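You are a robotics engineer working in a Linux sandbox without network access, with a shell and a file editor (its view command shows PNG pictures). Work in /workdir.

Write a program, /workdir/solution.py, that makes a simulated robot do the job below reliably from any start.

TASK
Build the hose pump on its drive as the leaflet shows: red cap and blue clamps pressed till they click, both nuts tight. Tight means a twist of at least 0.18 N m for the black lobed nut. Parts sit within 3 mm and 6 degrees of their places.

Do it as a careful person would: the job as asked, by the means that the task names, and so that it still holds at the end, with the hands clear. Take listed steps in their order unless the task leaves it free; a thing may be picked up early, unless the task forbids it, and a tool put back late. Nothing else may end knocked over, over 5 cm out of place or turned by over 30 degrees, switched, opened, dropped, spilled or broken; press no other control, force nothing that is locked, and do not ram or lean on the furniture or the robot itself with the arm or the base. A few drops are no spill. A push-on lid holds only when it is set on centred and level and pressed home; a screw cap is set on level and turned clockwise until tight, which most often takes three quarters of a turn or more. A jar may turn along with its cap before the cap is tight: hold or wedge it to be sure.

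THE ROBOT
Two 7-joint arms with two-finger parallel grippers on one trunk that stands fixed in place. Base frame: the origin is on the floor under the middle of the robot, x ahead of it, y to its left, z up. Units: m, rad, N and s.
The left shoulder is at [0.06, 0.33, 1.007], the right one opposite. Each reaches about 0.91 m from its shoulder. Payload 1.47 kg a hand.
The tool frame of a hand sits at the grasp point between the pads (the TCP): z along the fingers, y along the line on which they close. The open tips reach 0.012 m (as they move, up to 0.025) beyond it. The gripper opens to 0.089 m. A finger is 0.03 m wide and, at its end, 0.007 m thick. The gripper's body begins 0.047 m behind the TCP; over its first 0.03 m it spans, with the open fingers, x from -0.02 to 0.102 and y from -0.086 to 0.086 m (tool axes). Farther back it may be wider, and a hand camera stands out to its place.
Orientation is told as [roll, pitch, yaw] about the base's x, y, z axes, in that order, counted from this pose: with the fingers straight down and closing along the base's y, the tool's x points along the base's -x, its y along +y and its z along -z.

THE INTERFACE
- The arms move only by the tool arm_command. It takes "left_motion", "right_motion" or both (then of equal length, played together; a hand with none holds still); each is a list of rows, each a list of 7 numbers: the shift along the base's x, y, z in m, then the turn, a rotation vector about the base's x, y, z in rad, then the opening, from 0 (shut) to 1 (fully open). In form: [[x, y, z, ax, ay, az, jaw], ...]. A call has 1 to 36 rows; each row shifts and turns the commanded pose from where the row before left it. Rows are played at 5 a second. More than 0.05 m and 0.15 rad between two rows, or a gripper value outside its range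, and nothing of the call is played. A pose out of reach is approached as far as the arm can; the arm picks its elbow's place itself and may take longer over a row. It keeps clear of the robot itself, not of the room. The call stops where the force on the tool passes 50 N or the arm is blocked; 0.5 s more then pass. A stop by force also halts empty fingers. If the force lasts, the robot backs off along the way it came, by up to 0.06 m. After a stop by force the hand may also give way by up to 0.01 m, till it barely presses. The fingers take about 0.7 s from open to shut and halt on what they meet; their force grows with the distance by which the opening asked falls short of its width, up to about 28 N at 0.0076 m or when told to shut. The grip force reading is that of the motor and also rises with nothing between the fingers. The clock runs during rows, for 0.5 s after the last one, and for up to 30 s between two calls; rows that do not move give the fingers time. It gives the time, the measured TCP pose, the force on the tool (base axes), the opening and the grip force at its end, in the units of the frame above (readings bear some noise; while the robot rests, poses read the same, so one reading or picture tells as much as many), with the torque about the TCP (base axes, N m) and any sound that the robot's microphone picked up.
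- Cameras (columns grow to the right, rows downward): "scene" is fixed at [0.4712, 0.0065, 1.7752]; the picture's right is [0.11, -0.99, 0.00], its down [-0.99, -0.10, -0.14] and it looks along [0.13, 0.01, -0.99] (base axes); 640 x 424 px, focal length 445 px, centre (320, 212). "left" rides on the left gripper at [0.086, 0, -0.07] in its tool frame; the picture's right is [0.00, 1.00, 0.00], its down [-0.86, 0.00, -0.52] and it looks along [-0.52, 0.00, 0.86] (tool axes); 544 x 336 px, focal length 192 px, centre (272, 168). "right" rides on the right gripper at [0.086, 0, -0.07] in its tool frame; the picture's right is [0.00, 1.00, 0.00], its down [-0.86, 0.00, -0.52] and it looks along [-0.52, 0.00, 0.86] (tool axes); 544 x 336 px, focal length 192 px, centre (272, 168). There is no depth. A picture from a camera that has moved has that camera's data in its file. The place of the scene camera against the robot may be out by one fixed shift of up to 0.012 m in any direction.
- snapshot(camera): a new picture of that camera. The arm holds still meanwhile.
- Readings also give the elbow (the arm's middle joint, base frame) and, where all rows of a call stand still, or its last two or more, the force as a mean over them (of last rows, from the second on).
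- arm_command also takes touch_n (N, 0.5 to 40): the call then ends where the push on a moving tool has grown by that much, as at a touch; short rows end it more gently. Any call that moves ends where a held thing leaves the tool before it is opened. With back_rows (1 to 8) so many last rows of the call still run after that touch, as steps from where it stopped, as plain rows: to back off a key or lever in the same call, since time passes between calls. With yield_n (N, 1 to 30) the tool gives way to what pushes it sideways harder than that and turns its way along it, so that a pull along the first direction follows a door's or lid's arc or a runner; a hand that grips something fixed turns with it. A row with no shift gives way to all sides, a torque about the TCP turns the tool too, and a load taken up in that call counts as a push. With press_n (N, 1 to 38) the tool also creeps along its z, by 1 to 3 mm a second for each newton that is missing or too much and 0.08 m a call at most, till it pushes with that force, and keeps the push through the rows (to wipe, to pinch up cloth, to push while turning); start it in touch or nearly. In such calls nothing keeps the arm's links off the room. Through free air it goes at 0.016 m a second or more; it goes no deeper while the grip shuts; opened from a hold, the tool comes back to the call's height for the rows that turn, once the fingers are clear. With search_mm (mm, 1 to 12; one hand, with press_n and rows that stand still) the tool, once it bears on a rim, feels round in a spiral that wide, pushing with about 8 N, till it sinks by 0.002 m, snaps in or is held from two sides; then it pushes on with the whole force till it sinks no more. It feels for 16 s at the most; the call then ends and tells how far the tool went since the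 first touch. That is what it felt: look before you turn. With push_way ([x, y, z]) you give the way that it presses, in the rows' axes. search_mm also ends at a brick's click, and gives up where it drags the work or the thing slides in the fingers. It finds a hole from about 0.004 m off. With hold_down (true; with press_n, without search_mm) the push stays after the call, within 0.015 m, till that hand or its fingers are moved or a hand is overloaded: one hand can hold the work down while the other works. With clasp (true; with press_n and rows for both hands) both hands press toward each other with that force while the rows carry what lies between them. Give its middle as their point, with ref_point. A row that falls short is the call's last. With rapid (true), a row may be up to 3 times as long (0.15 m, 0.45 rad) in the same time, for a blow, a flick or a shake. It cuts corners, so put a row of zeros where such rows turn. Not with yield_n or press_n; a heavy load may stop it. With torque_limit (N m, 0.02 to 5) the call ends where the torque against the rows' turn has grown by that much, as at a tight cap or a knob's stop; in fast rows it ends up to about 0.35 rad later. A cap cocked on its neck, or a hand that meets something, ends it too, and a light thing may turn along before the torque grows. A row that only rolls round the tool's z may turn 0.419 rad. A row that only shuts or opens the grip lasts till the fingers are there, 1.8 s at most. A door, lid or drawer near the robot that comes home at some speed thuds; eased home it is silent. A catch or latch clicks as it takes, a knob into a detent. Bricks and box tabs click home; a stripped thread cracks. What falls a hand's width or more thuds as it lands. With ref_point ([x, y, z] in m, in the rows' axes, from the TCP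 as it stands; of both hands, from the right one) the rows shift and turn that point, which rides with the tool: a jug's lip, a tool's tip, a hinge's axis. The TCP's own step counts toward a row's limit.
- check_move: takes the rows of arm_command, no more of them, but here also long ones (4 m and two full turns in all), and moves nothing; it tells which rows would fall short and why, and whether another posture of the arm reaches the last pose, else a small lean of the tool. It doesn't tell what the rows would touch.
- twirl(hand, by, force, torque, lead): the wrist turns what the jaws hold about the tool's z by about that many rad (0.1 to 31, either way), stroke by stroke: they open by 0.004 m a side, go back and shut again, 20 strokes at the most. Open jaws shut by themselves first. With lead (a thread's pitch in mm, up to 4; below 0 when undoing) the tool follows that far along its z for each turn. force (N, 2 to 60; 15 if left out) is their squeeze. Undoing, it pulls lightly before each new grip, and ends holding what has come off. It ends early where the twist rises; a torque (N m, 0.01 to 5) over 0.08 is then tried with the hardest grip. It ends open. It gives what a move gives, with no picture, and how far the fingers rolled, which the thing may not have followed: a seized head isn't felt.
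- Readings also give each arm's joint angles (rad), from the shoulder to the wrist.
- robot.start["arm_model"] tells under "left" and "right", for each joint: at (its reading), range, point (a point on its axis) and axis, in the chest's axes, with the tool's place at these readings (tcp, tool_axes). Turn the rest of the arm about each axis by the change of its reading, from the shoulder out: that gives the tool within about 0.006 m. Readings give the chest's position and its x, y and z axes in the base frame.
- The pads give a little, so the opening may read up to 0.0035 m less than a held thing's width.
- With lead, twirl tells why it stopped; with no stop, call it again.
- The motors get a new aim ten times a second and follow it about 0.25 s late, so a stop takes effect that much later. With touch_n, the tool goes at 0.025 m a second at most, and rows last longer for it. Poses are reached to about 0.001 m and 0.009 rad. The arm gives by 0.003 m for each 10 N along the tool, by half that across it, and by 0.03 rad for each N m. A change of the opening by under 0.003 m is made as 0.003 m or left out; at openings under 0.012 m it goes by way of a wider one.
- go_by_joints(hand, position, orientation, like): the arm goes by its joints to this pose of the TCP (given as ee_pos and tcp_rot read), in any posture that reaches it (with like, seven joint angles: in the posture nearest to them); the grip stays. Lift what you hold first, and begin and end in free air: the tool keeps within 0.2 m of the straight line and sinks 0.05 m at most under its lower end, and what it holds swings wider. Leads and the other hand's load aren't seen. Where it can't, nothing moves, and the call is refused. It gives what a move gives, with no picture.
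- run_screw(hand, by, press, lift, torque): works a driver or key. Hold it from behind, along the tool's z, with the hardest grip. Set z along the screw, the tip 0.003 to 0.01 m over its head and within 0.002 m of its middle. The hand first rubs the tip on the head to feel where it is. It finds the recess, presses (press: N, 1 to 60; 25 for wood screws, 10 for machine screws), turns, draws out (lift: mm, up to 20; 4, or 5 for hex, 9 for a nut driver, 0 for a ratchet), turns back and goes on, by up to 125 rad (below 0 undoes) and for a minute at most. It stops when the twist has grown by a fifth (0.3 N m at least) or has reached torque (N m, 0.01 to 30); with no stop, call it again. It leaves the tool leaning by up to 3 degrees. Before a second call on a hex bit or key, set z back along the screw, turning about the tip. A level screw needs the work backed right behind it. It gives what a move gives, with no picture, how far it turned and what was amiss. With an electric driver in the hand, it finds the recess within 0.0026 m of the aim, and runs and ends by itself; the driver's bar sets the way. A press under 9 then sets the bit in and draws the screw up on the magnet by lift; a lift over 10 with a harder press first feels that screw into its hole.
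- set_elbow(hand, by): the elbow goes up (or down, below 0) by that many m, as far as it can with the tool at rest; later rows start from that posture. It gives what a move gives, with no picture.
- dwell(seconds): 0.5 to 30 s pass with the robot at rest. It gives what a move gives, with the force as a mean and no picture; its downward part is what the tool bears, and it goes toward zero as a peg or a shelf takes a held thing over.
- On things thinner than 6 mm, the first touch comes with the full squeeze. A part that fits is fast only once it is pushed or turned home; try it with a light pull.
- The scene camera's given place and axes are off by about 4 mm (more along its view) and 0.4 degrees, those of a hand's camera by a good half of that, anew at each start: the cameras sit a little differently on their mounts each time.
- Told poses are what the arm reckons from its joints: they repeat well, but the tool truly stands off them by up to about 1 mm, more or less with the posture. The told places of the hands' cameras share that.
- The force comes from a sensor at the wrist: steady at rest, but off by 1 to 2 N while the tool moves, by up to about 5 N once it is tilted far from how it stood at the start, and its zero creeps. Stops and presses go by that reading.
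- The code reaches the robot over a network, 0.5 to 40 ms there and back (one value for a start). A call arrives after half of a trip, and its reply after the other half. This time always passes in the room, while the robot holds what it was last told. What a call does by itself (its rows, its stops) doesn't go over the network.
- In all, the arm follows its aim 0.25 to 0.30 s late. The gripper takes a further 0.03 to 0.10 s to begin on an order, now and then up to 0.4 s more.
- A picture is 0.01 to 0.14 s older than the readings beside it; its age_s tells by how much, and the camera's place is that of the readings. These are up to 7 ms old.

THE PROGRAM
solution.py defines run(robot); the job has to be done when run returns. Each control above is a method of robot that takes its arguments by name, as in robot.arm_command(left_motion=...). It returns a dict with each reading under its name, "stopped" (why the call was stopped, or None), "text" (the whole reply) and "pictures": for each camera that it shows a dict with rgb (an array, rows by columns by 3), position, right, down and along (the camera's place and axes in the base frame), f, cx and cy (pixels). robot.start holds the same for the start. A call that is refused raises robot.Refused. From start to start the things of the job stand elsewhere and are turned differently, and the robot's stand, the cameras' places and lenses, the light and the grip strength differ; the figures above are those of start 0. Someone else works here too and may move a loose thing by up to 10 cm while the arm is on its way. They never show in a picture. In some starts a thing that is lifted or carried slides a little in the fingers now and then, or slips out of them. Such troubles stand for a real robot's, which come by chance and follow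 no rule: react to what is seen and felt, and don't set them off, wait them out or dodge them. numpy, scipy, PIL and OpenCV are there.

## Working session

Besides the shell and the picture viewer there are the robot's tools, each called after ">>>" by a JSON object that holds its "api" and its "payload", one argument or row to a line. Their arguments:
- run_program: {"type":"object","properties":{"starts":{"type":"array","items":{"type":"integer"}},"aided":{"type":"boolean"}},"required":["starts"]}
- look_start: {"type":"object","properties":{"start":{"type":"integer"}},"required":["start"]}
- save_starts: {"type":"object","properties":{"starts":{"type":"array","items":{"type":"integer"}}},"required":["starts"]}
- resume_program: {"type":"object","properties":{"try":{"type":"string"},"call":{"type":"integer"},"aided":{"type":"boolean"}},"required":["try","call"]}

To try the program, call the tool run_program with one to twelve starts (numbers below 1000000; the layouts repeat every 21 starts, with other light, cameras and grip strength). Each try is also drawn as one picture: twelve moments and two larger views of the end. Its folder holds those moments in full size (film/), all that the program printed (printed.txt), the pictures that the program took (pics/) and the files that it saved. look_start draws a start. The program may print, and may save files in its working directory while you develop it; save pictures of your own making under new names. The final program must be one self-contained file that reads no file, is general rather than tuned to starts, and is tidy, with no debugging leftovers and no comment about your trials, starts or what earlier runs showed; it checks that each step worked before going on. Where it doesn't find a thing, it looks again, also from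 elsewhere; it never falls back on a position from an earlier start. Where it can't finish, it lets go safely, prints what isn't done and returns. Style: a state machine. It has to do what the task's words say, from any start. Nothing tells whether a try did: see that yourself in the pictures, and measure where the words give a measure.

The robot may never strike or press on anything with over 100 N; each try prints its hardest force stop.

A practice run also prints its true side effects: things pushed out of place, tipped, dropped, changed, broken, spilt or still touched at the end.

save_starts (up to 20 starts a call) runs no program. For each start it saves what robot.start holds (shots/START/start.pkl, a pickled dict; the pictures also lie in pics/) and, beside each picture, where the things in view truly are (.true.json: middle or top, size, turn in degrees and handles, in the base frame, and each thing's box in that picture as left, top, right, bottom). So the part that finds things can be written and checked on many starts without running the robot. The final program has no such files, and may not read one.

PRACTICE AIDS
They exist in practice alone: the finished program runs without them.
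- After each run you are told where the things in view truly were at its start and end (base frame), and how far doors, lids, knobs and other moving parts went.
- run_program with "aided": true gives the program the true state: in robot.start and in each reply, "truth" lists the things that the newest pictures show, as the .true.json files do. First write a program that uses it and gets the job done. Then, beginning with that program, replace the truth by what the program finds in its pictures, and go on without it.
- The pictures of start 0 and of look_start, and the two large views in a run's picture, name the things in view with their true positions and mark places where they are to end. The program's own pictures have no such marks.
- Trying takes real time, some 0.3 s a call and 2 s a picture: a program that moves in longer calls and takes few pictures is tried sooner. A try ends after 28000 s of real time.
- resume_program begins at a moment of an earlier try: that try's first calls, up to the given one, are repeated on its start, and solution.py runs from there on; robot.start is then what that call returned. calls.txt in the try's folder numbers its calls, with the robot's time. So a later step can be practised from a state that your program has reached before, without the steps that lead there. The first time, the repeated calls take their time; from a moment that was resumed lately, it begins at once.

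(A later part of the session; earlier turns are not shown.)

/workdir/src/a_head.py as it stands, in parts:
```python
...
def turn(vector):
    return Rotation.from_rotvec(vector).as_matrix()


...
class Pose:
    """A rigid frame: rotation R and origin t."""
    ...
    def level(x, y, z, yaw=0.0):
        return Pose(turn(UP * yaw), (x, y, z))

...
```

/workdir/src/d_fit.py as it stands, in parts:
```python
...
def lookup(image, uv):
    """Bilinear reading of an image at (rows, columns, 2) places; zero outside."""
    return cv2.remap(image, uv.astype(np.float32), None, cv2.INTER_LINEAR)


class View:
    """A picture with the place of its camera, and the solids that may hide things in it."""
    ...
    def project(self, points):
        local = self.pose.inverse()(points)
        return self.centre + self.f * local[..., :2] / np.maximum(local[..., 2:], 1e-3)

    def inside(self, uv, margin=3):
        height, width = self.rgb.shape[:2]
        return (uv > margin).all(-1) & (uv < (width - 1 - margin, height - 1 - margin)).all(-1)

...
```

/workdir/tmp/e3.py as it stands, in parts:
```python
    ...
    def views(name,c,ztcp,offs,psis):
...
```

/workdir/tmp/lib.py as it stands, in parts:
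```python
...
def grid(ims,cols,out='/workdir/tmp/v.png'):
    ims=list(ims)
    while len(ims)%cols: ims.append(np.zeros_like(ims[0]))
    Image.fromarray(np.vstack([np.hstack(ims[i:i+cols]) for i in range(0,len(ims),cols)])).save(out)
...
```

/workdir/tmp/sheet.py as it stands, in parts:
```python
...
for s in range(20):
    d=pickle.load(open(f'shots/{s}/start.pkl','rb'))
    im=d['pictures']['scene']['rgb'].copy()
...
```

```bash
cd /workdir; cat tmp/lib.py tmp/show.py tmp/base.py tmp/kin.py; cat tmp/t1.py
```

```text
import pickle, sys, json, glob, time
from PIL import Image
for _f in sorted(glob.glob('/workdir/src/[a-z]_*.py')): exec(compile(open(_f).read(),_f,'exec'))
np.set_printoptions(precision=4,suppress=True,linewidth=160)
def grid(ims,cols,out='/workdir/tmp/v.png'):
    ims=list(ims)
    while len(ims)%cols: ims.append(np.zeros_like(ims[0]))
    Image.fromarray(np.vstack([np.hstack(ims[i:i+cols]) for i in range(0,len(ims),cols)])).save(out)
def overlay(view,items,size=500,pad=1.25,text=None,others=()):
    uvs=[]
    for shape,pose in items:
        e=Edges(view,shape,pose,[it for it in items if it[1] is not pose]+list(others)); uvs.append(e.placed(pose)[1])
    a=np.vstack(uvs)
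    if len(a)==0: a=np.array([[0,0],[544,336.]])
    c=(a.min(0)+a.max(0))/2; h=(a.max(0)-a.min(0)).max()/2*pad+2; s=size/(2*h)
    M=np.array([[s,0,size/2-s*c[0]],[0,s,size/2-s*c[1]]])
    im=cv2.warpAffine(view.rgb,M,(size,size),flags=cv2.INTER_CUBIC)
    for k,uv in enumerate(uvs):
        for p in uv: cv2.circle(im,tuple(np.round(((p-c)*s+size/2)*16).astype(int)),12,[(0,255,0),(255,0,255),(0,255,255)][k%3],-1,cv2.LINE_AA,4)
    if text: cv2.putText(im,text,(4,14),0,0.5,(255,255,0),1)
    return im
import sys, numpy as np, cv2
from PIL import Image
# usage: show.py out scale cols [crop=l,t,r,b] [flip] files...
out=sys.argv[1]; sc=float(sys.argv[2]); cols=int(sys.argv[3]); a=sys.argv[4:]
crop=None; flip=False
if a[0].startswith('crop='): crop=[int(x) for x in a[0][5:].split(',')]; a=a[1:]
if a[0]=='flip': flip=True; a=a[1:]
ims=[]
for f in a:
    im=np.array(Image.open(f).convert('RGB'))
    if crop: im=im[crop[1]:crop[3],crop[0]:crop[2]]
    if flip: im=im[::-1,::-1]
    im=cv2.resize(np.ascontiguousarray(im),None,fx=sc,fy=sc,interpolation=cv2.INTER_CUBIC if sc>=1 else cv2.INTER_AREA)
    cv2.putText(im,f.split('/')[-1][:-4],(4,14),0,0.5,(255,255,0),1)
    ims.append(im)
H=max(i.shape[0] for i in ims); W=max(i.shape[1] for i in ims)
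ims=[np.pad(i,((0,H-i.shape[0]),(0,W-i.shape[1]),(0,0))) for i in ims]
while len(ims)%cols: ims.append(np.zeros_like(ims[0]))
Image.fromarray(np.vstack([np.hstack(ims[i:i+cols]) for i in range(0,len(ims),cols)])).save(out)
import math, pickle, time
import numpy as np, cv2
from scipy.spatial.transform import Rotation as Rot
R0=np.diag([-1.,1.,-1.])
def rot_of(rpy): return Rot.from_euler('xyz',rpy).as_matrix()@R0
def down(yaw,pitch=0.,roll=0.): return rot_of([roll,pitch,yaw])
def ray(p,u,v):
    d=np.asarray(p['along'])+np.asarray(p['right'])*(u-p['cx'])/p['f']+np.asarray(p['down'])*(v-p['cy'])/p['f']
    return d/np.linalg.norm(d)
def onz(p,u,v,z):
    d=ray(p,u,v); return p['position']+d*(z-p['position'][2])/d[2]
def proj(p,X):
    d=np.asarray(X,float)-p['position']; a=d@p['along']
    return np.stack([p['cx']+p['f']*(d@p['right'])/a,p['cy']+p['f']*(d@p['down'])/a],-1)
class Arm:
    def __init__(s,robot,name):
        s.r=robot; s.n=name; s.last=robot.start; s.jaw=min(1,robot.start[name+'_width']/0.089)
        s.sync()
    def sync(s):
        s.p=np.array(s.last[s.n+'_ee_pos'],float); s.R=rot_of(s.last[s.n+'_tcp_rot'])
    def meas(s): return np.array(s.last[s.n+'_ee_pos'],float),rot_of(s.last[s.n+'_tcp_rot'])
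    def rows(s,p,R,jaw,step=0.045,astep=0.14):
        dp=np.asarray(p)-s.p; rv=Rot.from_matrix(R@s.R.T).as_rotvec()
        n=max(1,math.ceil(np.linalg.norm(dp)/step),math.ceil(np.linalg.norm(rv)/astep))
        return [[*map(float,dp/n),*map(float,rv/n),float(jaw)]]*n
    def send(s,rows,**kw):
        s.last=s.r.arm_command(**{s.n+'_motion':rows},**kw); s.jaw=rows[-1][6]; return s.last
    def go(s,p=None,R=None,jaw=None,step=0.045,astep=0.14,**kw):
        p=s.p if p is None else np.asarray(p,float); R=s.R if R is None else R; jaw=s.jaw if jaw is None else jaw
        rows=s.rows(p,R,jaw,step,astep)
        for i in range(0,len(rows),36):
            r=s.send(rows[i:i+36],**kw)
            if r['stopped']: break
        s.p=p.copy(); s.R=R.copy()
        if r['stopped']: print('STOP',r['stopped']); s.sync()
        return r
    def snap(s,cam=None):
        cam=cam or s.n
        r=s.r.snapshot(camera=cam); return r['pictures'][cam]
def yaw_of(R):
    y=R[:,1]; return math.atan2(-y[0],y[1])
class Arm2(Arm):
    def __init__(s,robot,name):
        super().__init__(robot,name); s.sg=1 if name=='left' else -1
        s.sh=np.array([0.06,0.33*s.sg]); s.tilt=0.
        q=s.last[name+'_joint angles']
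        y=yaw_of(s.R); want=s.az(s.p)+s.sg*(q[6]+math.pi)
        s.yaw=y+2*math.pi*round((want-y)/(2*math.pi))
    def az(s,p): return math.atan2(p[1]-s.sh[1],p[0]-s.sh[0])
    def unwrap(s,yaw,p):
        want=s.az(p)+s.sg*math.pi
        return yaw+2*math.pi*round((want-yaw)/(2*math.pi))
    def to(s,p=None,yaw=None,tilt=None,jaw=None,step=0.045,astep=0.14,**kw):
        p=s.p.copy() if p is None else np.asarray(p,float); yaw=s.yaw if yaw is None else yaw; tilt=s.tilt if tilt is None else tilt; jaw=s.jaw if jaw is None else jaw
        n=max(1,math.ceil(np.linalg.norm(p-s.p)/step),math.ceil(math.hypot(yaw-s.yaw,tilt-s.tilt)/astep))
        rows=[]; Rp=s.R
        for i in range(1,n+1):
            R=down(s.yaw+(yaw-s.yaw)*i/n,s.tilt+(tilt-s.tilt)*i/n)
            rows.append([*map(float,(p-s.p)/n),*map(float,Rot.from_matrix(R@Rp.T).as_rotvec()),float(jaw)]); Rp=R
        for i in range(0,n,36):
            r=s.send(rows[i:i+36],**kw)
            if r['stopped'] or 'out of reach' in r['text']: break
        s.p=p; s.R=Rp; s.yaw=yaw; s.tilt=tilt
        if r['stopped'] or 'out of reach' in r['text']:
            if 'touch_n' not in kw: print('STOP',r['stopped'],[l for l in r['text'].split('\n') if 'reach' in l])
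            s.sync(); y=yaw_of(s.R); s.yaw=y+2*math.pi*round((yaw-y)/(2*math.pi))
        return r
import numpy as np, pickle
from scipy.spatial.transform import Rotation as Rot
class Kin:
    def __init__(s,start,name):
        m=start['arm_model'][name]
        s.q0=np.array(m['at']); s.pt=np.array(m['point']); s.ax=np.array(m['axis']); s.ax/=np.linalg.norm(s.ax,axis=1)[:,None]
        s.tcp=np.array(m['tcp']); s.Rt=np.array(m['tool_axes']).T; s.rng=np.array(m['range'])
        s.c=np.array(start['chest position'])
    def fk(s,q):
        R=np.eye(3); t=np.zeros(3); P=[];A=[]
        for i in range(7):
            P.append(R@s.pt[i]+t); A.append(R@s.ax[i])
            Ri=Rot.from_rotvec(s.ax[i]*(q[i]-s.q0[i])).as_matrix()
            t=t+R@(s.pt[i]-Ri@s.pt[i]); R=R@Ri
        return R@s.tcp+t+s.c, R@s.Rt, np.array(P)+s.c, np.array(A)
exec(open('/workdir/tmp/lib.py').read())
V=pickle.load(open('/workdir/runs/008_start8/views.pkl','rb'))
R0=np.diag([-1.,1,-1])
s_,c_=0.5165,math.sqrt(1-0.5165**2)
NOM=Pose(np.array([[0,1,0],[-c_,0,-s_],[-s_,0,c_]]).T,(0.0855,0,-0.07))
mount=Pose(turn(np.array([-.3,-.25,.16])*DEG),[0.0005,0.0022,0.0013])
p0=Pose.level(0.485,0.434,.74,109.7*DEG)
for pic in V[:16]:
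    v=View(pic,mount); r=pic['r']
    v.told=Pose(Rotation.from_euler('xyz',r['left_tcp_rot']).as_matrix()@R0,r['left_ee_pos'])@NOM
    p=p0
    for sp in [4,3,2,1.5,1,1,1]:
        e=Edges(v,ROTOR,p)
        w,nr,off,worth=e.match(p,sp); g=e.pull(w,nr)
        J=np.c_[g,np.cross(w-p.t,g)[:,2]]; wt=e.weights*worth*np.exp(-0.5*(off/sp)**2)
        x=np.linalg.solve(J.T@(J*wt[:,None])+np.diag(0.25/np.array([.003,.003,.003,.03])**2),J.T@(wt*off))
        p=Pose(turn(UP*x[3])@p.R,p.t+x[:3])
    print(pic['name'],r['time'],np.round((p.t-p0.t)*1000,2),round(wrap(p.yaw-p0.yaw)/DEG,2),r['left_joint angles'],r['left_tcp_rot'])
ims=[]
for pic in V[-5:]+[V[16],V[20],V[23]]: ims.append(cv2.resize(pic['rgb'],None,fx=1.4,fy=1.4,interpolation=cv2.INTER_CUBIC))
grid(ims,2)
```

View /workdir/start0/pics/000_scene.png

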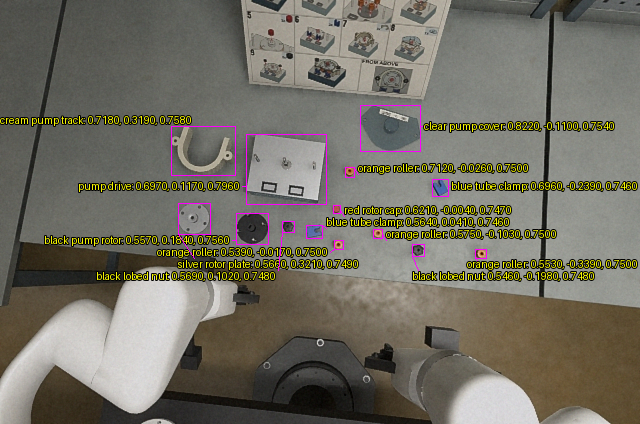

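```bash
cd /workdir; python tmp/show.py tmp/v.png 1.5 2 runs/009_start15/pics/029_right.png runs/009_start15/pics/032_right.png runs/009_start15/pics/035_right.png; ls runs/009_start15/pics | head -80; cat solution.py | tail -60
```

```text
000_left.json
000_left.png
000_right.json
000_right.png
000_scene.json
000_scene.png
006_left.json
006_left.png
013_left.json
013_left.png
020_left.json
020_left.png
023_left.json
023_left.png
029_right.json
029_right.png
032_right.json
032_right.png
035_right.json
035_right.png
        return r
    def snap(s,cam=None):
        cam=cam or s.n
        r=s.r.snapshot(camera=cam); return r['pictures'][cam]
def yaw_of(R):
    y=R[:,1]; return math.atan2(-y[0],y[1])
class Arm2(Arm):
    def __init__(s,robot,name):
        super().__init__(robot,name); s.sg=1 if name=='left' else -1
        s.sh=np.array([0.06,0.33*s.sg]); s.tilt=0.
        q=s.last[name+'_joint angles']
        y=yaw_of(s.R); want=s.az(s.p)+s.sg*(q[6]+math.pi)
        s.yaw=y+2*math.pi*round((want-y)/(2*math.pi))
    def az(s,p): return math.atan2(p[1]-s.sh[1],p[0]-s.sh[0])
    def unwrap(s,yaw,p):
        want=s.az(p)+s.sg*math.pi
        return yaw+2*math.pi*round((want-yaw)/(2*math.pi))
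    def to(s,p=None,yaw=None,tilt=None,jaw=None,step=0.045,astep=0.14,**kw):
        p=s.p.copy() if p is None else np.asarray(p,float); yaw=s.yaw if yaw is None else yaw; tilt=s.tilt if tilt is None else tilt; jaw=s.jaw if jaw is None else jaw
        n=max(1,math.ceil(np.linalg.norm(p-s.p)/step),math.ceil(math.hypot(yaw-s.yaw,tilt-s.tilt)/astep))
        rows=[]; Rp=s.R
        for i in range(1,n+1):
            R=down(s.yaw+(yaw-s.yaw)*i/n,s.tilt+(tilt-s.tilt)*i/n)
            rows.append([*map(float,(p-s.p)/n),*map(float,Rot.from_matrix(R@Rp.T).as_rotvec()),float(jaw)]); Rp=R
        for i in range(0,n,36):
            r=s.send(rows[i:i+36],**kw)
            if r['stopped'] or 'out of reach' in r['text']: break
        s.p=p; s.R=Rp; s.yaw=yaw; s.tilt=tilt
        if r['stopped'] or 'out of reach' in r['text']:
            if 'touch_n' not in kw: print('STOP',r['stopped'],[l for l in r['text'].split('\n') if 'reach' in l])
            s.sync(); y=yaw_of(s.R); s.yaw=y+2*math.pi*round((yaw-y)/(2*math.pi))
        return r
def run(robot):
    L=Arm2(robot,'left')
    d=robot.start['truth'][0]; print(d)
    yaw=math.radians(d['yaw']); c=np.array(d['centre'])+0.004*np.array([-math.sin(yaw),math.cos(yaw),0])
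    def pr(t,r): print(t,r['time'],r['left_ee_pos'],r['left_tcp_rot'],r['left_contact_force'],r['left_ft_torque'],r['left_width'],r['left_gripper_force'],r['stopped'],r['left_joint angles'])
    y=L.unwrap(yaw-math.pi/2,c)
    r=robot.go_by_joints(hand='left',position=[0.55,0.25,0.95],orientation=[0,0,3.1],like=[0.1,0.4,0,1.5,0,1.2,0]); print(r['text']); L.last=r; L.sync(); L.yaw=3.1
    pr('a',L.to([c[0],c[1],0.9],y,jaw=0.35))
    pr('b',L.to([c[0],c[1],0.828]))
    pr('c',L.to(jaw=0)); L.snap()
    pr('dw',robot.dwell(seconds=1))
    pr('drag',L.to(L.p+[-0.015,0,0],step=0.004))
    pr('dw',robot.dwell(seconds=1))
    pr('lift',L.to(L.p+[0,0,0.01],step=0.004))
    pr('dw',robot.dwell(seconds=1)); L.snap()
    pr('down',L.to(L.p+[0,0,-0.01],step=0.004))
    pr('drag',L.to(L.p+[-0.02,0.06,0],step=0.005))
    pr('turn',L.to(yaw=L.yaw+0.7,astep=0.05))
    pr('dw',robot.dwell(seconds=1)); L.snap()
    pr('open',L.to(jaw=0.35))
    pr('up',L.to(L.p+[0,0,0.1]))
    L.snap()
    R=Arm2(robot,'right')
    L.to([0.5,0.15,0.95],math.pi,jaw=0.3)
    R.to([0.5,-0.17,1.0],-1.5*math.pi,0)
    R.to([0.5,-0.05,1.08],-1.5*math.pi,-0.9); R.snap()
    L.to(yaw=math.pi/2); R.snap()
    L.to(yaw=1.5*math.pi,jaw=1); R.snap()
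```

View /workdir/tmp/v.png

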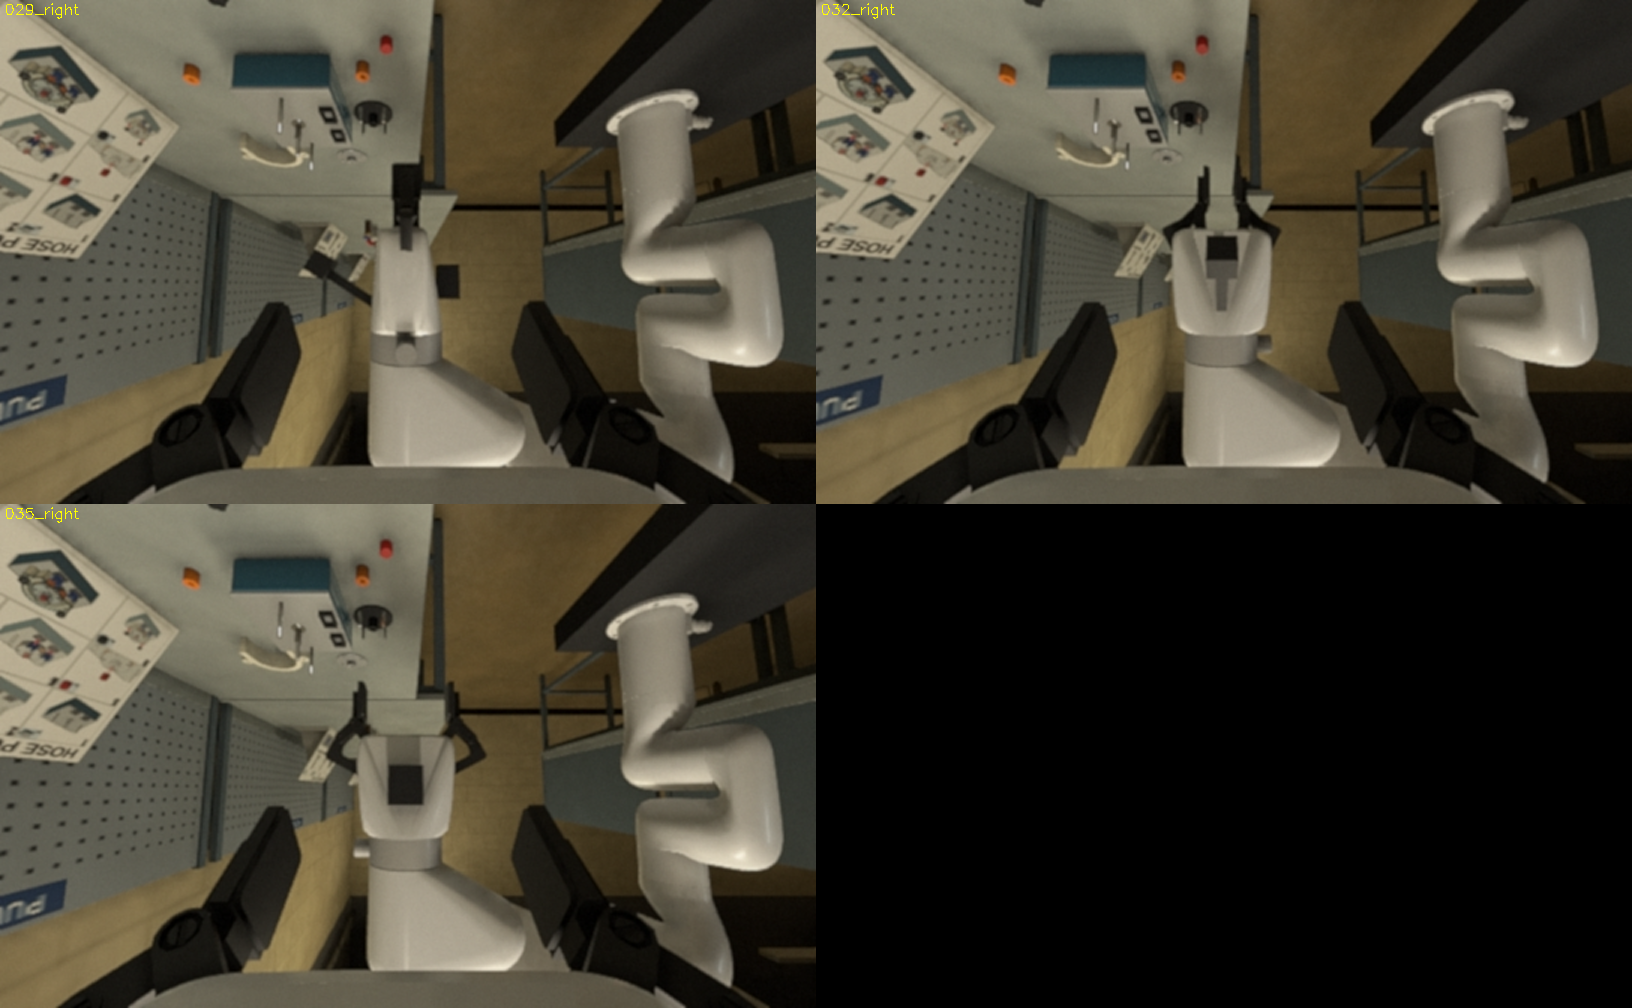

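```bash
cd /workdir; ls shots/0 shots/0/pics; cat shots/0/pics/*scene*.true.json | head -c 1500; python - <<'E'
import pickle
exec(open('tmp/lib.py').read())
ims=[]
for s in [1,2,4,12,13,17]:
    st=pickle.load(open(f'shots/{s}/start.pkl','rb'))
    im=st['pictures']['scene']['rgb'].copy(); cv2.putText(im,str(s),(4,14),0,0.5,(255,255,0),1); ims.append(im)
grid(ims,2)
E
```

```text
shots/0:
pics
start.pkl

shots/0/pics:
000_left.json
000_left.png
000_left.true.json
000_right.json
000_right.png
000_right.true.json
000_scene.json
000_scene.png
000_scene.true.json
{"time_s": 0.0, "things": [{"name": "pump drive", "centre": [0.697, 0.117, 0.796], "size": [0.16, 0.132, 0.113], "yaw": -92.0, "tilt": 0, "foot_top_z": [0.74, 0.853], "box": [246, 134, 326, 204]}, {"name": "cream pump track", "centre": [0.718, 0.319, 0.758], "size": [0.148, 0.095, 0.036], "yaw": 80.0, "tilt": 0, "foot_top_z": [0.74, 0.776], "box": [171, 126, 235, 175]}, {"name": "black pump rotor", "centre": [0.557, 0.184, 0.756], "size": [0.072, 0.072, 0.033], "yaw": -24.0, "tilt": 0, "foot_top_z": [0.74, 0.773], "box": [236, 213, 268, 244]}, {"name": "orange roller", "centre": [0.712, -0.026, 0.75], "size": [0.02, 0.019, 0.02], "yaw": -21.0, "tilt": 0, "foot_top_z": [0.74, 0.76], "box": [345, 167, 354, 177]}, {"name": "orange roller", "centre": [0.575, -0.103, 0.75], "size": [0.02, 0.019, 0.02], "yaw": 171.0, "tilt": 0, "foot_top_z": [0.74, 0.76], "box": [373, 229, 382, 238]}, {"name": "orange roller", "centre": [0.553, -0.339, 0.75], "size": [0.02, 0.019, 0.02], "yaw": 89.0, "tilt": 0, "foot_top_z": [0.74, 0.76], "box": [475, 249, 486, 258]}, {"name": "orange roller", "centre": [0.539, -0.017, 0.75], "size": [0.02, 0.019, 0.02], "yaw": 14.0, "tilt": 0, "foot_top_z": [0.74, 0.76], "box": [334, 240, 343, 249]}, {"name":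 "silver rotor plate", "centre": [0.566, 0.321, 0.749], "size": [0.072, 0.072, 0.017], "yaw": -64.0, "tilt": 0, "foot_top_z": [0.74, 0.757], "box": [178, 203, 210, 234]}, {"name": "clear pump cover", "centre": [0.822, -0.11, 0.754], "size": [0.148, 0.095, 0.02
```

View /workdir/tmp/v.png

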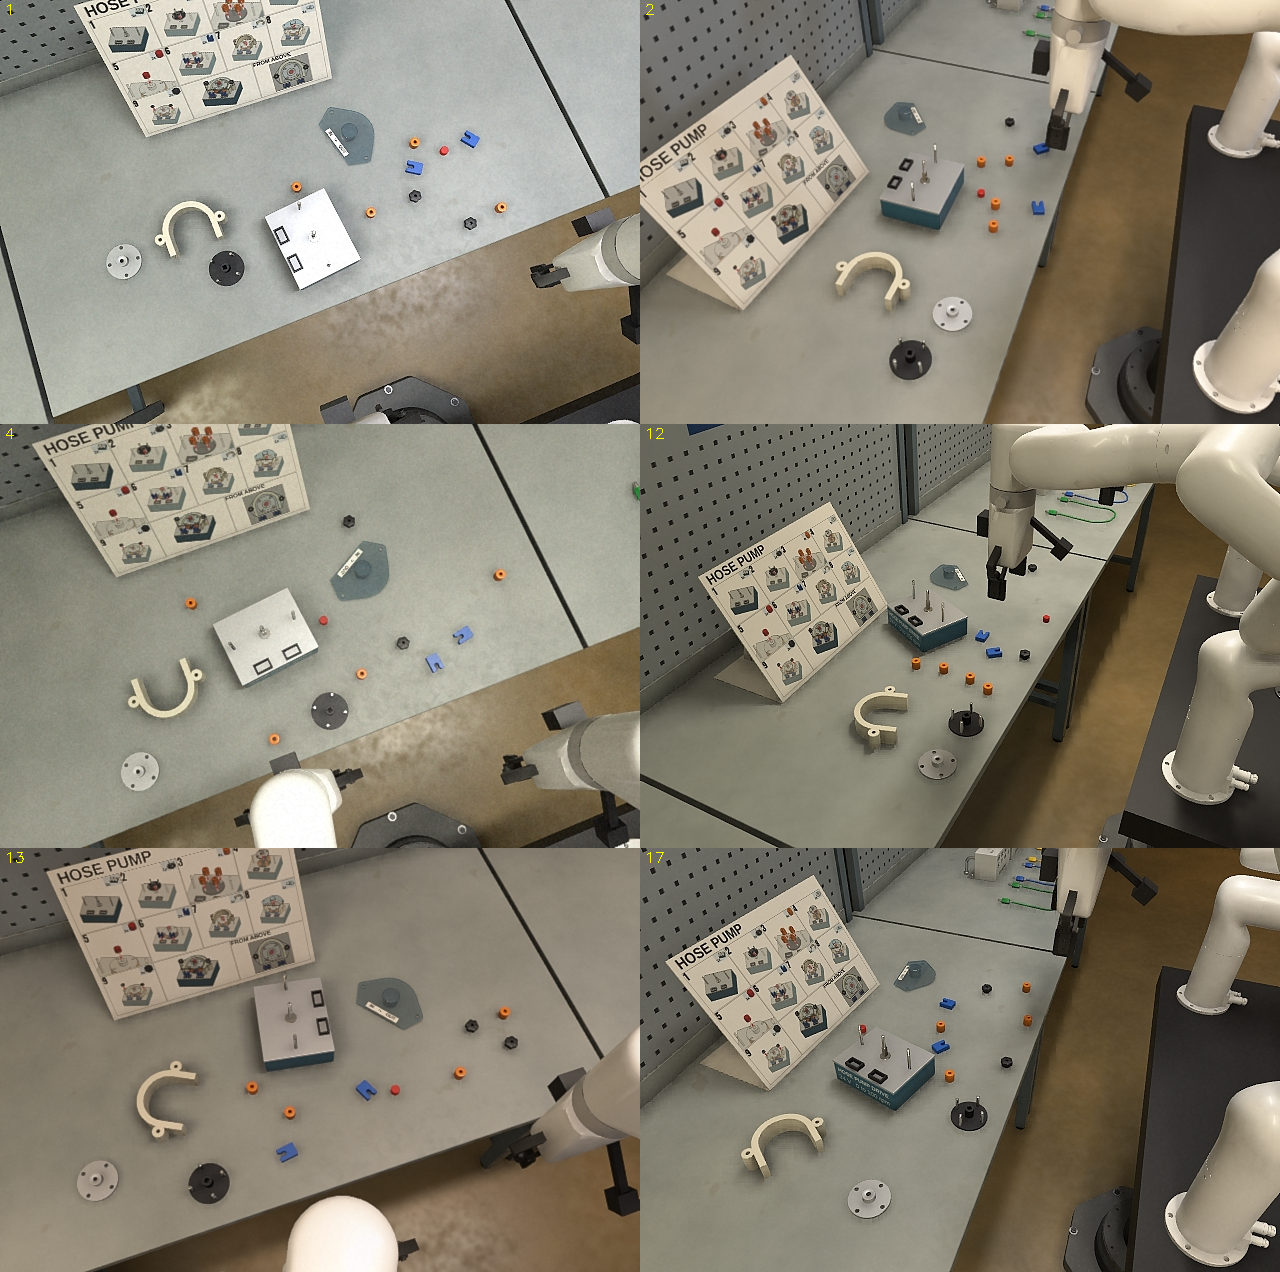

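```bash
cd /workdir; cat > tmp/colours.py <<'E'
exec(open('tmp/lib.py').read())
from collections import defaultdict
D=defaultdict(list)
def tint(c,b):
    l=np.log((c+8)/(b+8)); return np.array([l.mean(),l[0]-l[2],l[1]-(l[0]+l[2])/2])
spots={'pump drive':[(30,30,56),(-30,30,56),(40,-20,56),(-40,-20,56),(0,-30,56)],'cream pump track':[(0,49,35),(35,35,35),(-35,35,35),(49,-20,35),(-49,-20,35)],
'black pump rotor':[(22,0,5),(0,22,5),(-22,0,5),(0,-22,5)],'silver rotor plate':[(22,0,4),(0,22,4),(-22,0,4),(0,-22,4)],'orange roller':[(6,0,20),(-6,0,20),(0,6,20),(0,-6,20)],
'clear pump cover':[(35,0,4),(-35,0,4),(0,35,4)],'red rotor cap':[(3,0,14),(-3,0,14),(0,3,14),(0,-3,14)],'blue tube clamp':[(0,8,12),(6,6,12),(-6,6,12)],'black lobed nut':[(7,0,17),(-7,0,17),(0,7,17),(0,-7,17)]}
off={'pump drive':4,'cream pump track':-7.3,'clear pump cover':-7.5}
for s in range(20):
    st=pickle.load(open(f'shots/{s}/start.pkl','rb')); p=st['pictures']['scene']; v=View(p)
    T=json.load(open(f'shots/{s}/pics/000_scene.true.json'))['things']
    g=np.stack(np.meshgrid(np.arange(.55,.8,.01),np.arange(-.3,.5,.01),[.74]),-1).reshape(-1,3)
    uv=v.project(g); uv=uv[v.inside(uv)]; b=np.median(lookup(v.rgb,uv[None])[0],0)
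    print(s,np.round(p['position'],2),np.round(p['along'],2),round(p['f']),b,round(v.grain,2),np.round(st['left_ee_pos'],2),np.round(st['right_ee_pos'],2))
    # one shift for the picture, from the boxes
    d=np.median([np.array([(t['box'][0]+t['box'][2])/2,(t['box'][1]+t['box'][3])/2])-v.project(np.array(t['centre'])) for t in T],0)
    for t in T:
        P=Pose.level(*t['centre'][:2],.74,t['yaw']*DEG)
        q=P(np.array(spots[t['name']])*MM+[0,off.get(t['name'],0)*MM,0])
        c=np.median(lookup(v.rgb,(v.project(q)+d)[None])[0],0); D[t['name']].append(tint(c,b))
for k,a in D.items():
    a=np.array(a); print(k,len(a)); print(np.round(np.percentile(a,[0,10,50,90,100],axis=0).T,2))
E
python tmp/colours.py
python - <<'E'
exec(open('/workdir/tmp/lib.py').read())
V=pickle.load(open('/workdir/runs/008_start8/views.pkl','rb'))
ims=[]
for k in [16,18,20,23]:
    ims.append(cv2.resize(V[k]['rgb'],None,fx=1.6,fy=1.6,interpolation=cv2.INTER_CUBIC)); print(V[k]['r']['left_width'])
grid(ims,2)
E
```

```text
0 [0.47 0.01 1.78] [ 0.13  0.01 -0.99] 445 [130. 130. 126.] 1.52 [0.42 0.19 1.01] [ 0.37 -0.14  1.11]
1 [0.52 0.12 1.82] [ 0.18 -0.07 -0.98] 522 [178. 182. 176.] 1.74 [0.37 0.14 1.11] [ 0.45 -0.23  1.08]
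2 [0.33 0.86 1.55] [ 0.24 -0.65 -0.72] 523 [155. 151. 140.] 0.92 [0.42 0.2  1.07] [ 0.44 -0.16  1.07]
0.0889
0.0526
0.0269
0.0Traceback (most recent call last):
  File "/workdir/tmp/colours.py", line 17, in <module>
    d=np.median([np.array([(t['box'][0]+t['box'][2])/2,(t['box'][1]+t['box'][3])/2])-v.project(np.array(t['centre'])) for t in T],0)
                            ~^^^^^^^
KeyError: 'box'
```

View /workdir/tmp/v.png

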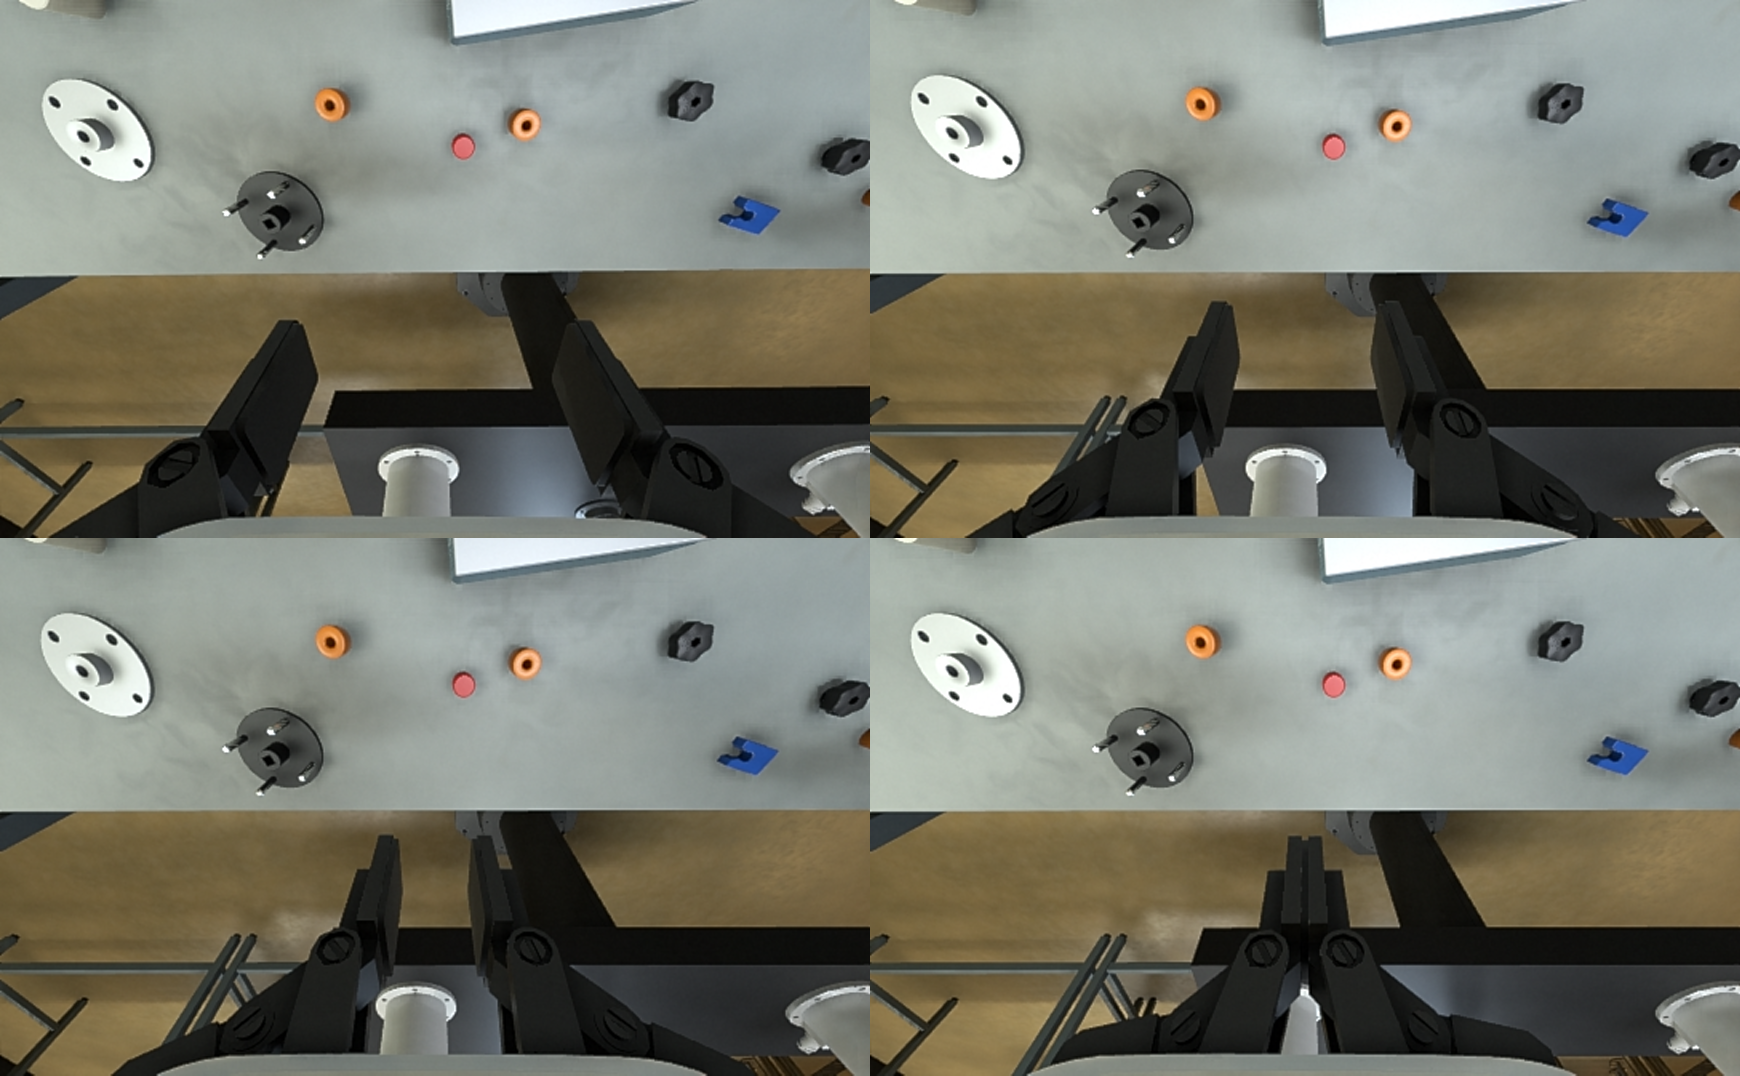

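```bash
cd /workdir; sed -i "s/\['things'\]/['things']; T=[t for t in T if 'box' in t]/" tmp/colours.py; python tmp/colours.py
python - <<'E'
exec(open('/workdir/tmp/lib.py').read())
V=pickle.load(open('/workdir/runs/008_start8/views.pkl','rb'))
s_,c_=0.5165,math.sqrt(1-0.5165**2)
NOM=Pose(np.array([[0,1,0],[-c_,0,-s_],[-s_,0,c_]]).T,(0.0855,0,-0.07))
mount=Pose(turn(np.array([-.3,-.25,.16])*DEG),[0.0005,0.0022,0.0013])
ims=[]
for k in [16,18,20,23]:
    v=View(V[k],mount); v.told=NOM
    Y,Z=np.meshgrid(np.arange(-100,100,.25),np.arange(-60,35,.25))
    P=np.stack([np.full_like(Y,15),Y,Z],-1)*MM
    im=lookup(v.rgb,v.project(P)); im=(255*(im/255.)**.55).astype(np.uint8)
    for y in range(-100,100,10): cv2.line(im,((y+100)*4,0),((y+100)*4,im.shape[0]),(255,255,0) if y==0 else (0,160,255),1) if y%20==0 else None
    for z in range(-60,35,10): cv2.line(im,(0,(z+60)*4),(800,(z+60)*4),(255,255,0) if z==0 else (0,160,255),1) if z%20==0 else None
    ims.append(im)
grid(ims,2)
E
```

```text
0 [0.47 0.01 1.78] [ 0.13  0.01 -0.99] 445 [130. 130. 126.] 1.52 [0.42 0.19 1.01] [ 0.37 -0.14  1.11]
1 [0.52 0.12 1.82] [ 0.18 -0.07 -0.98] 522 [178. 182. 176.] 1.74 [0.37 0.14 1.11] [ 0.45 -0.23  1.08]
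2 [0.33 0.86 1.55] [ 0.24 -0.65 -0.72] 523 [155. 151. 140.] 0.92 [0.42 0.2  1.07] [ 0.44 -0.16  1.07]
3 [0.36 0.28 1.88] [ 0.14 -0.2  -0.97] 469 [124. 131. 135.] 1.03 [0.36 0.16 1.1 ] [ 0.44 -0.13  1.02]
4 [0.47 0.13 1.82] [ 0.19 -0.07 -0.98] 550 [167. 168. 153.] 1.73 [0.43 0.17 1.02] [ 0.36 -0.14  1.08]
5 [ 0.38 -0.07  1.81] [ 0.32  0.12 -0.94] 545 [149. 145. 131.] 0.87 [0.35 0.18 1.1 ] [ 0.36 -0.17  1.1 ]
6 [ 0.57 -0.13  1.72] [ 0.08  0.29 -0.95] 492 [174. 165. 150.] 1.01 [0.38 0.26 1.08] [ 0.38 -0.09  1.08]
7 [0.46 0.03 1.86] [ 0.19 -0.03 -0.98] 568 [162. 155. 141.] 1.24 [0.44 0.13 1.02] [ 0.52 -0.3   1.01]
8 [0.38 0.32 1.81] [ 0.19 -0.11 -0.97] 564 [152. 157. 148.] 0.85 [0.37 0.28 1.08] [ 0.45 -0.09  1.03]
9 [0.34 0.3  1.9 ] [ 0.22 -0.24 -0.95] 532 [143. 147. 139.] 0.83 [0.35 0.61 1.09] [ 0.41 -0.21  1.09]
10 [0.4  0.32 1.86] [ 0.18 -0.15 -0.97] 479 [153. 152. 141.] 0.96 [0.4  0.24 1.1 ] [ 0.38 -0.1   1.09]
11 [0.42 0.04 1.82] [ 0.15  0.14 -0.98] 558 [154.5 153.  145. ] 1.12 [0.47 0.35 1.01] [ 0.44 -0.14  1.05]
12 [0.14 1.16 1.56] [ 0.36 -0.74 -0.57] 582 [153. 150. 133.] 0.96 [0.46 0.32 1.04] [ 0.38 -0.11  1.07]
13 [0.33 0.18 1.78] [ 0.39 -0.13 -0.91] 582 [146. 137. 121.] 0.8 [0.36 0.15 1.09] [ 0.43 -0.18  1.03]
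14 [0.35 0.13 2.09] [ 0.27  0.03 -0.96] 582 [152. 153. 145.] 1.04 [0.4  0.24 1.05] [ 0.48 -0.1   1.05]
15 [0.51 0.15 1.78] [ 0.12  0.03 -0.99] 424 [151. 144. 124.] 1.17 [0.39 0.25 1.06] [ 0.39 -0.06  1.06]
16 [0.3  0.2  1.93] [ 0.24 -0.13 -0.96] 582 [189. 182. 159.] 1.58 [0.38 0.1  1.08] [ 0.31 -0.64  1.03]
17 [0.3  0.84 1.48] [ 0.24 -0.69 -0.68] 495 [143. 142. 129.] 1.03 [0.37 0.12 1.1 ] [ 0.43 -0.18  1.02]
18 [ 0.32 -0.1   1.76] [ 0.31  0.12 -0.94] 415 [138. 132. 118.] 1.07 [0.38 0.11 1.11] [ 0.41 -0.22  1.06]
19 [0.46 0.21 1.78] [ 0.15 -0.13 -0.98] 516 [129. 123. 107.] 0.9 [0.4  0.24 1.08] [ 0.38 -0.11  1.08]
pump drive 20
[[ 0.03  0.07  0.22  0.31  0.37]
 [-0.04 -0.04 -0.02 -0.01  0.  ]
 [-0.04 -0.03 -0.02 -0.02 -0.01]]
cream pump track 20
[[0.09 0.14 0.28 0.31 0.33]
 [0.01 0.08 0.11 0.14 0.15]
 [0.   0.01 0.01 0.03 0.04]]
black pump rotor 20
[[-1.36 -1.07 -0.92 -0.62 -0.41]
 [-0.06 -0.04 -0.02  0.    0.04]
 [-0.05 -0.04 -0.03 -0.02  0.01]]
orange roller 80
[[-0.52 -0.25 -0.08  0.06  0.18]
 [ 0.52  0.6   0.82  1.09  1.23]
 [-0.06 -0.03  0.02  0.08  0.12]]
silver rotor plate 20
[[-0.2   0.07  0.17  0.27  0.39]
 [-0.04 -0.02 -0.    0.02  0.03]
 [-0.03 -0.03 -0.02 -0.01 -0.01]]
clear pump cover 20
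[[-0.44 -0.39 -0.34 -0.3  -0.29]
 [-0.2  -0.18 -0.15 -0.13 -0.12]
 [ 0.    0.01  0.02  0.03  0.03]]
blue tube clamp 39
[[-0.56 -0.42 -0.24 -0.    0.08]
 [-1.26 -1.16 -0.82 -0.56 -0.5 ]
 [-0.13 -0.12 -0.11 -0.05 -0.03]]
black lobed nut 39
[[-1.09 -0.88 -0.63 -0.49 -0.36]
 [-0.04 -0.03 -0.02  0.01  0.05]
 [-0.06 -0.04 -0.03 -0.02 -0.  ]]
red rotor cap 20
[[-0.64 -0.57 -0.38 -0.17 -0.15]
 [ 0.65  0.71  0.98  1.15  1.21]
 [-0.53 -0.52 -0.46 -0.35 -0.32]]
```

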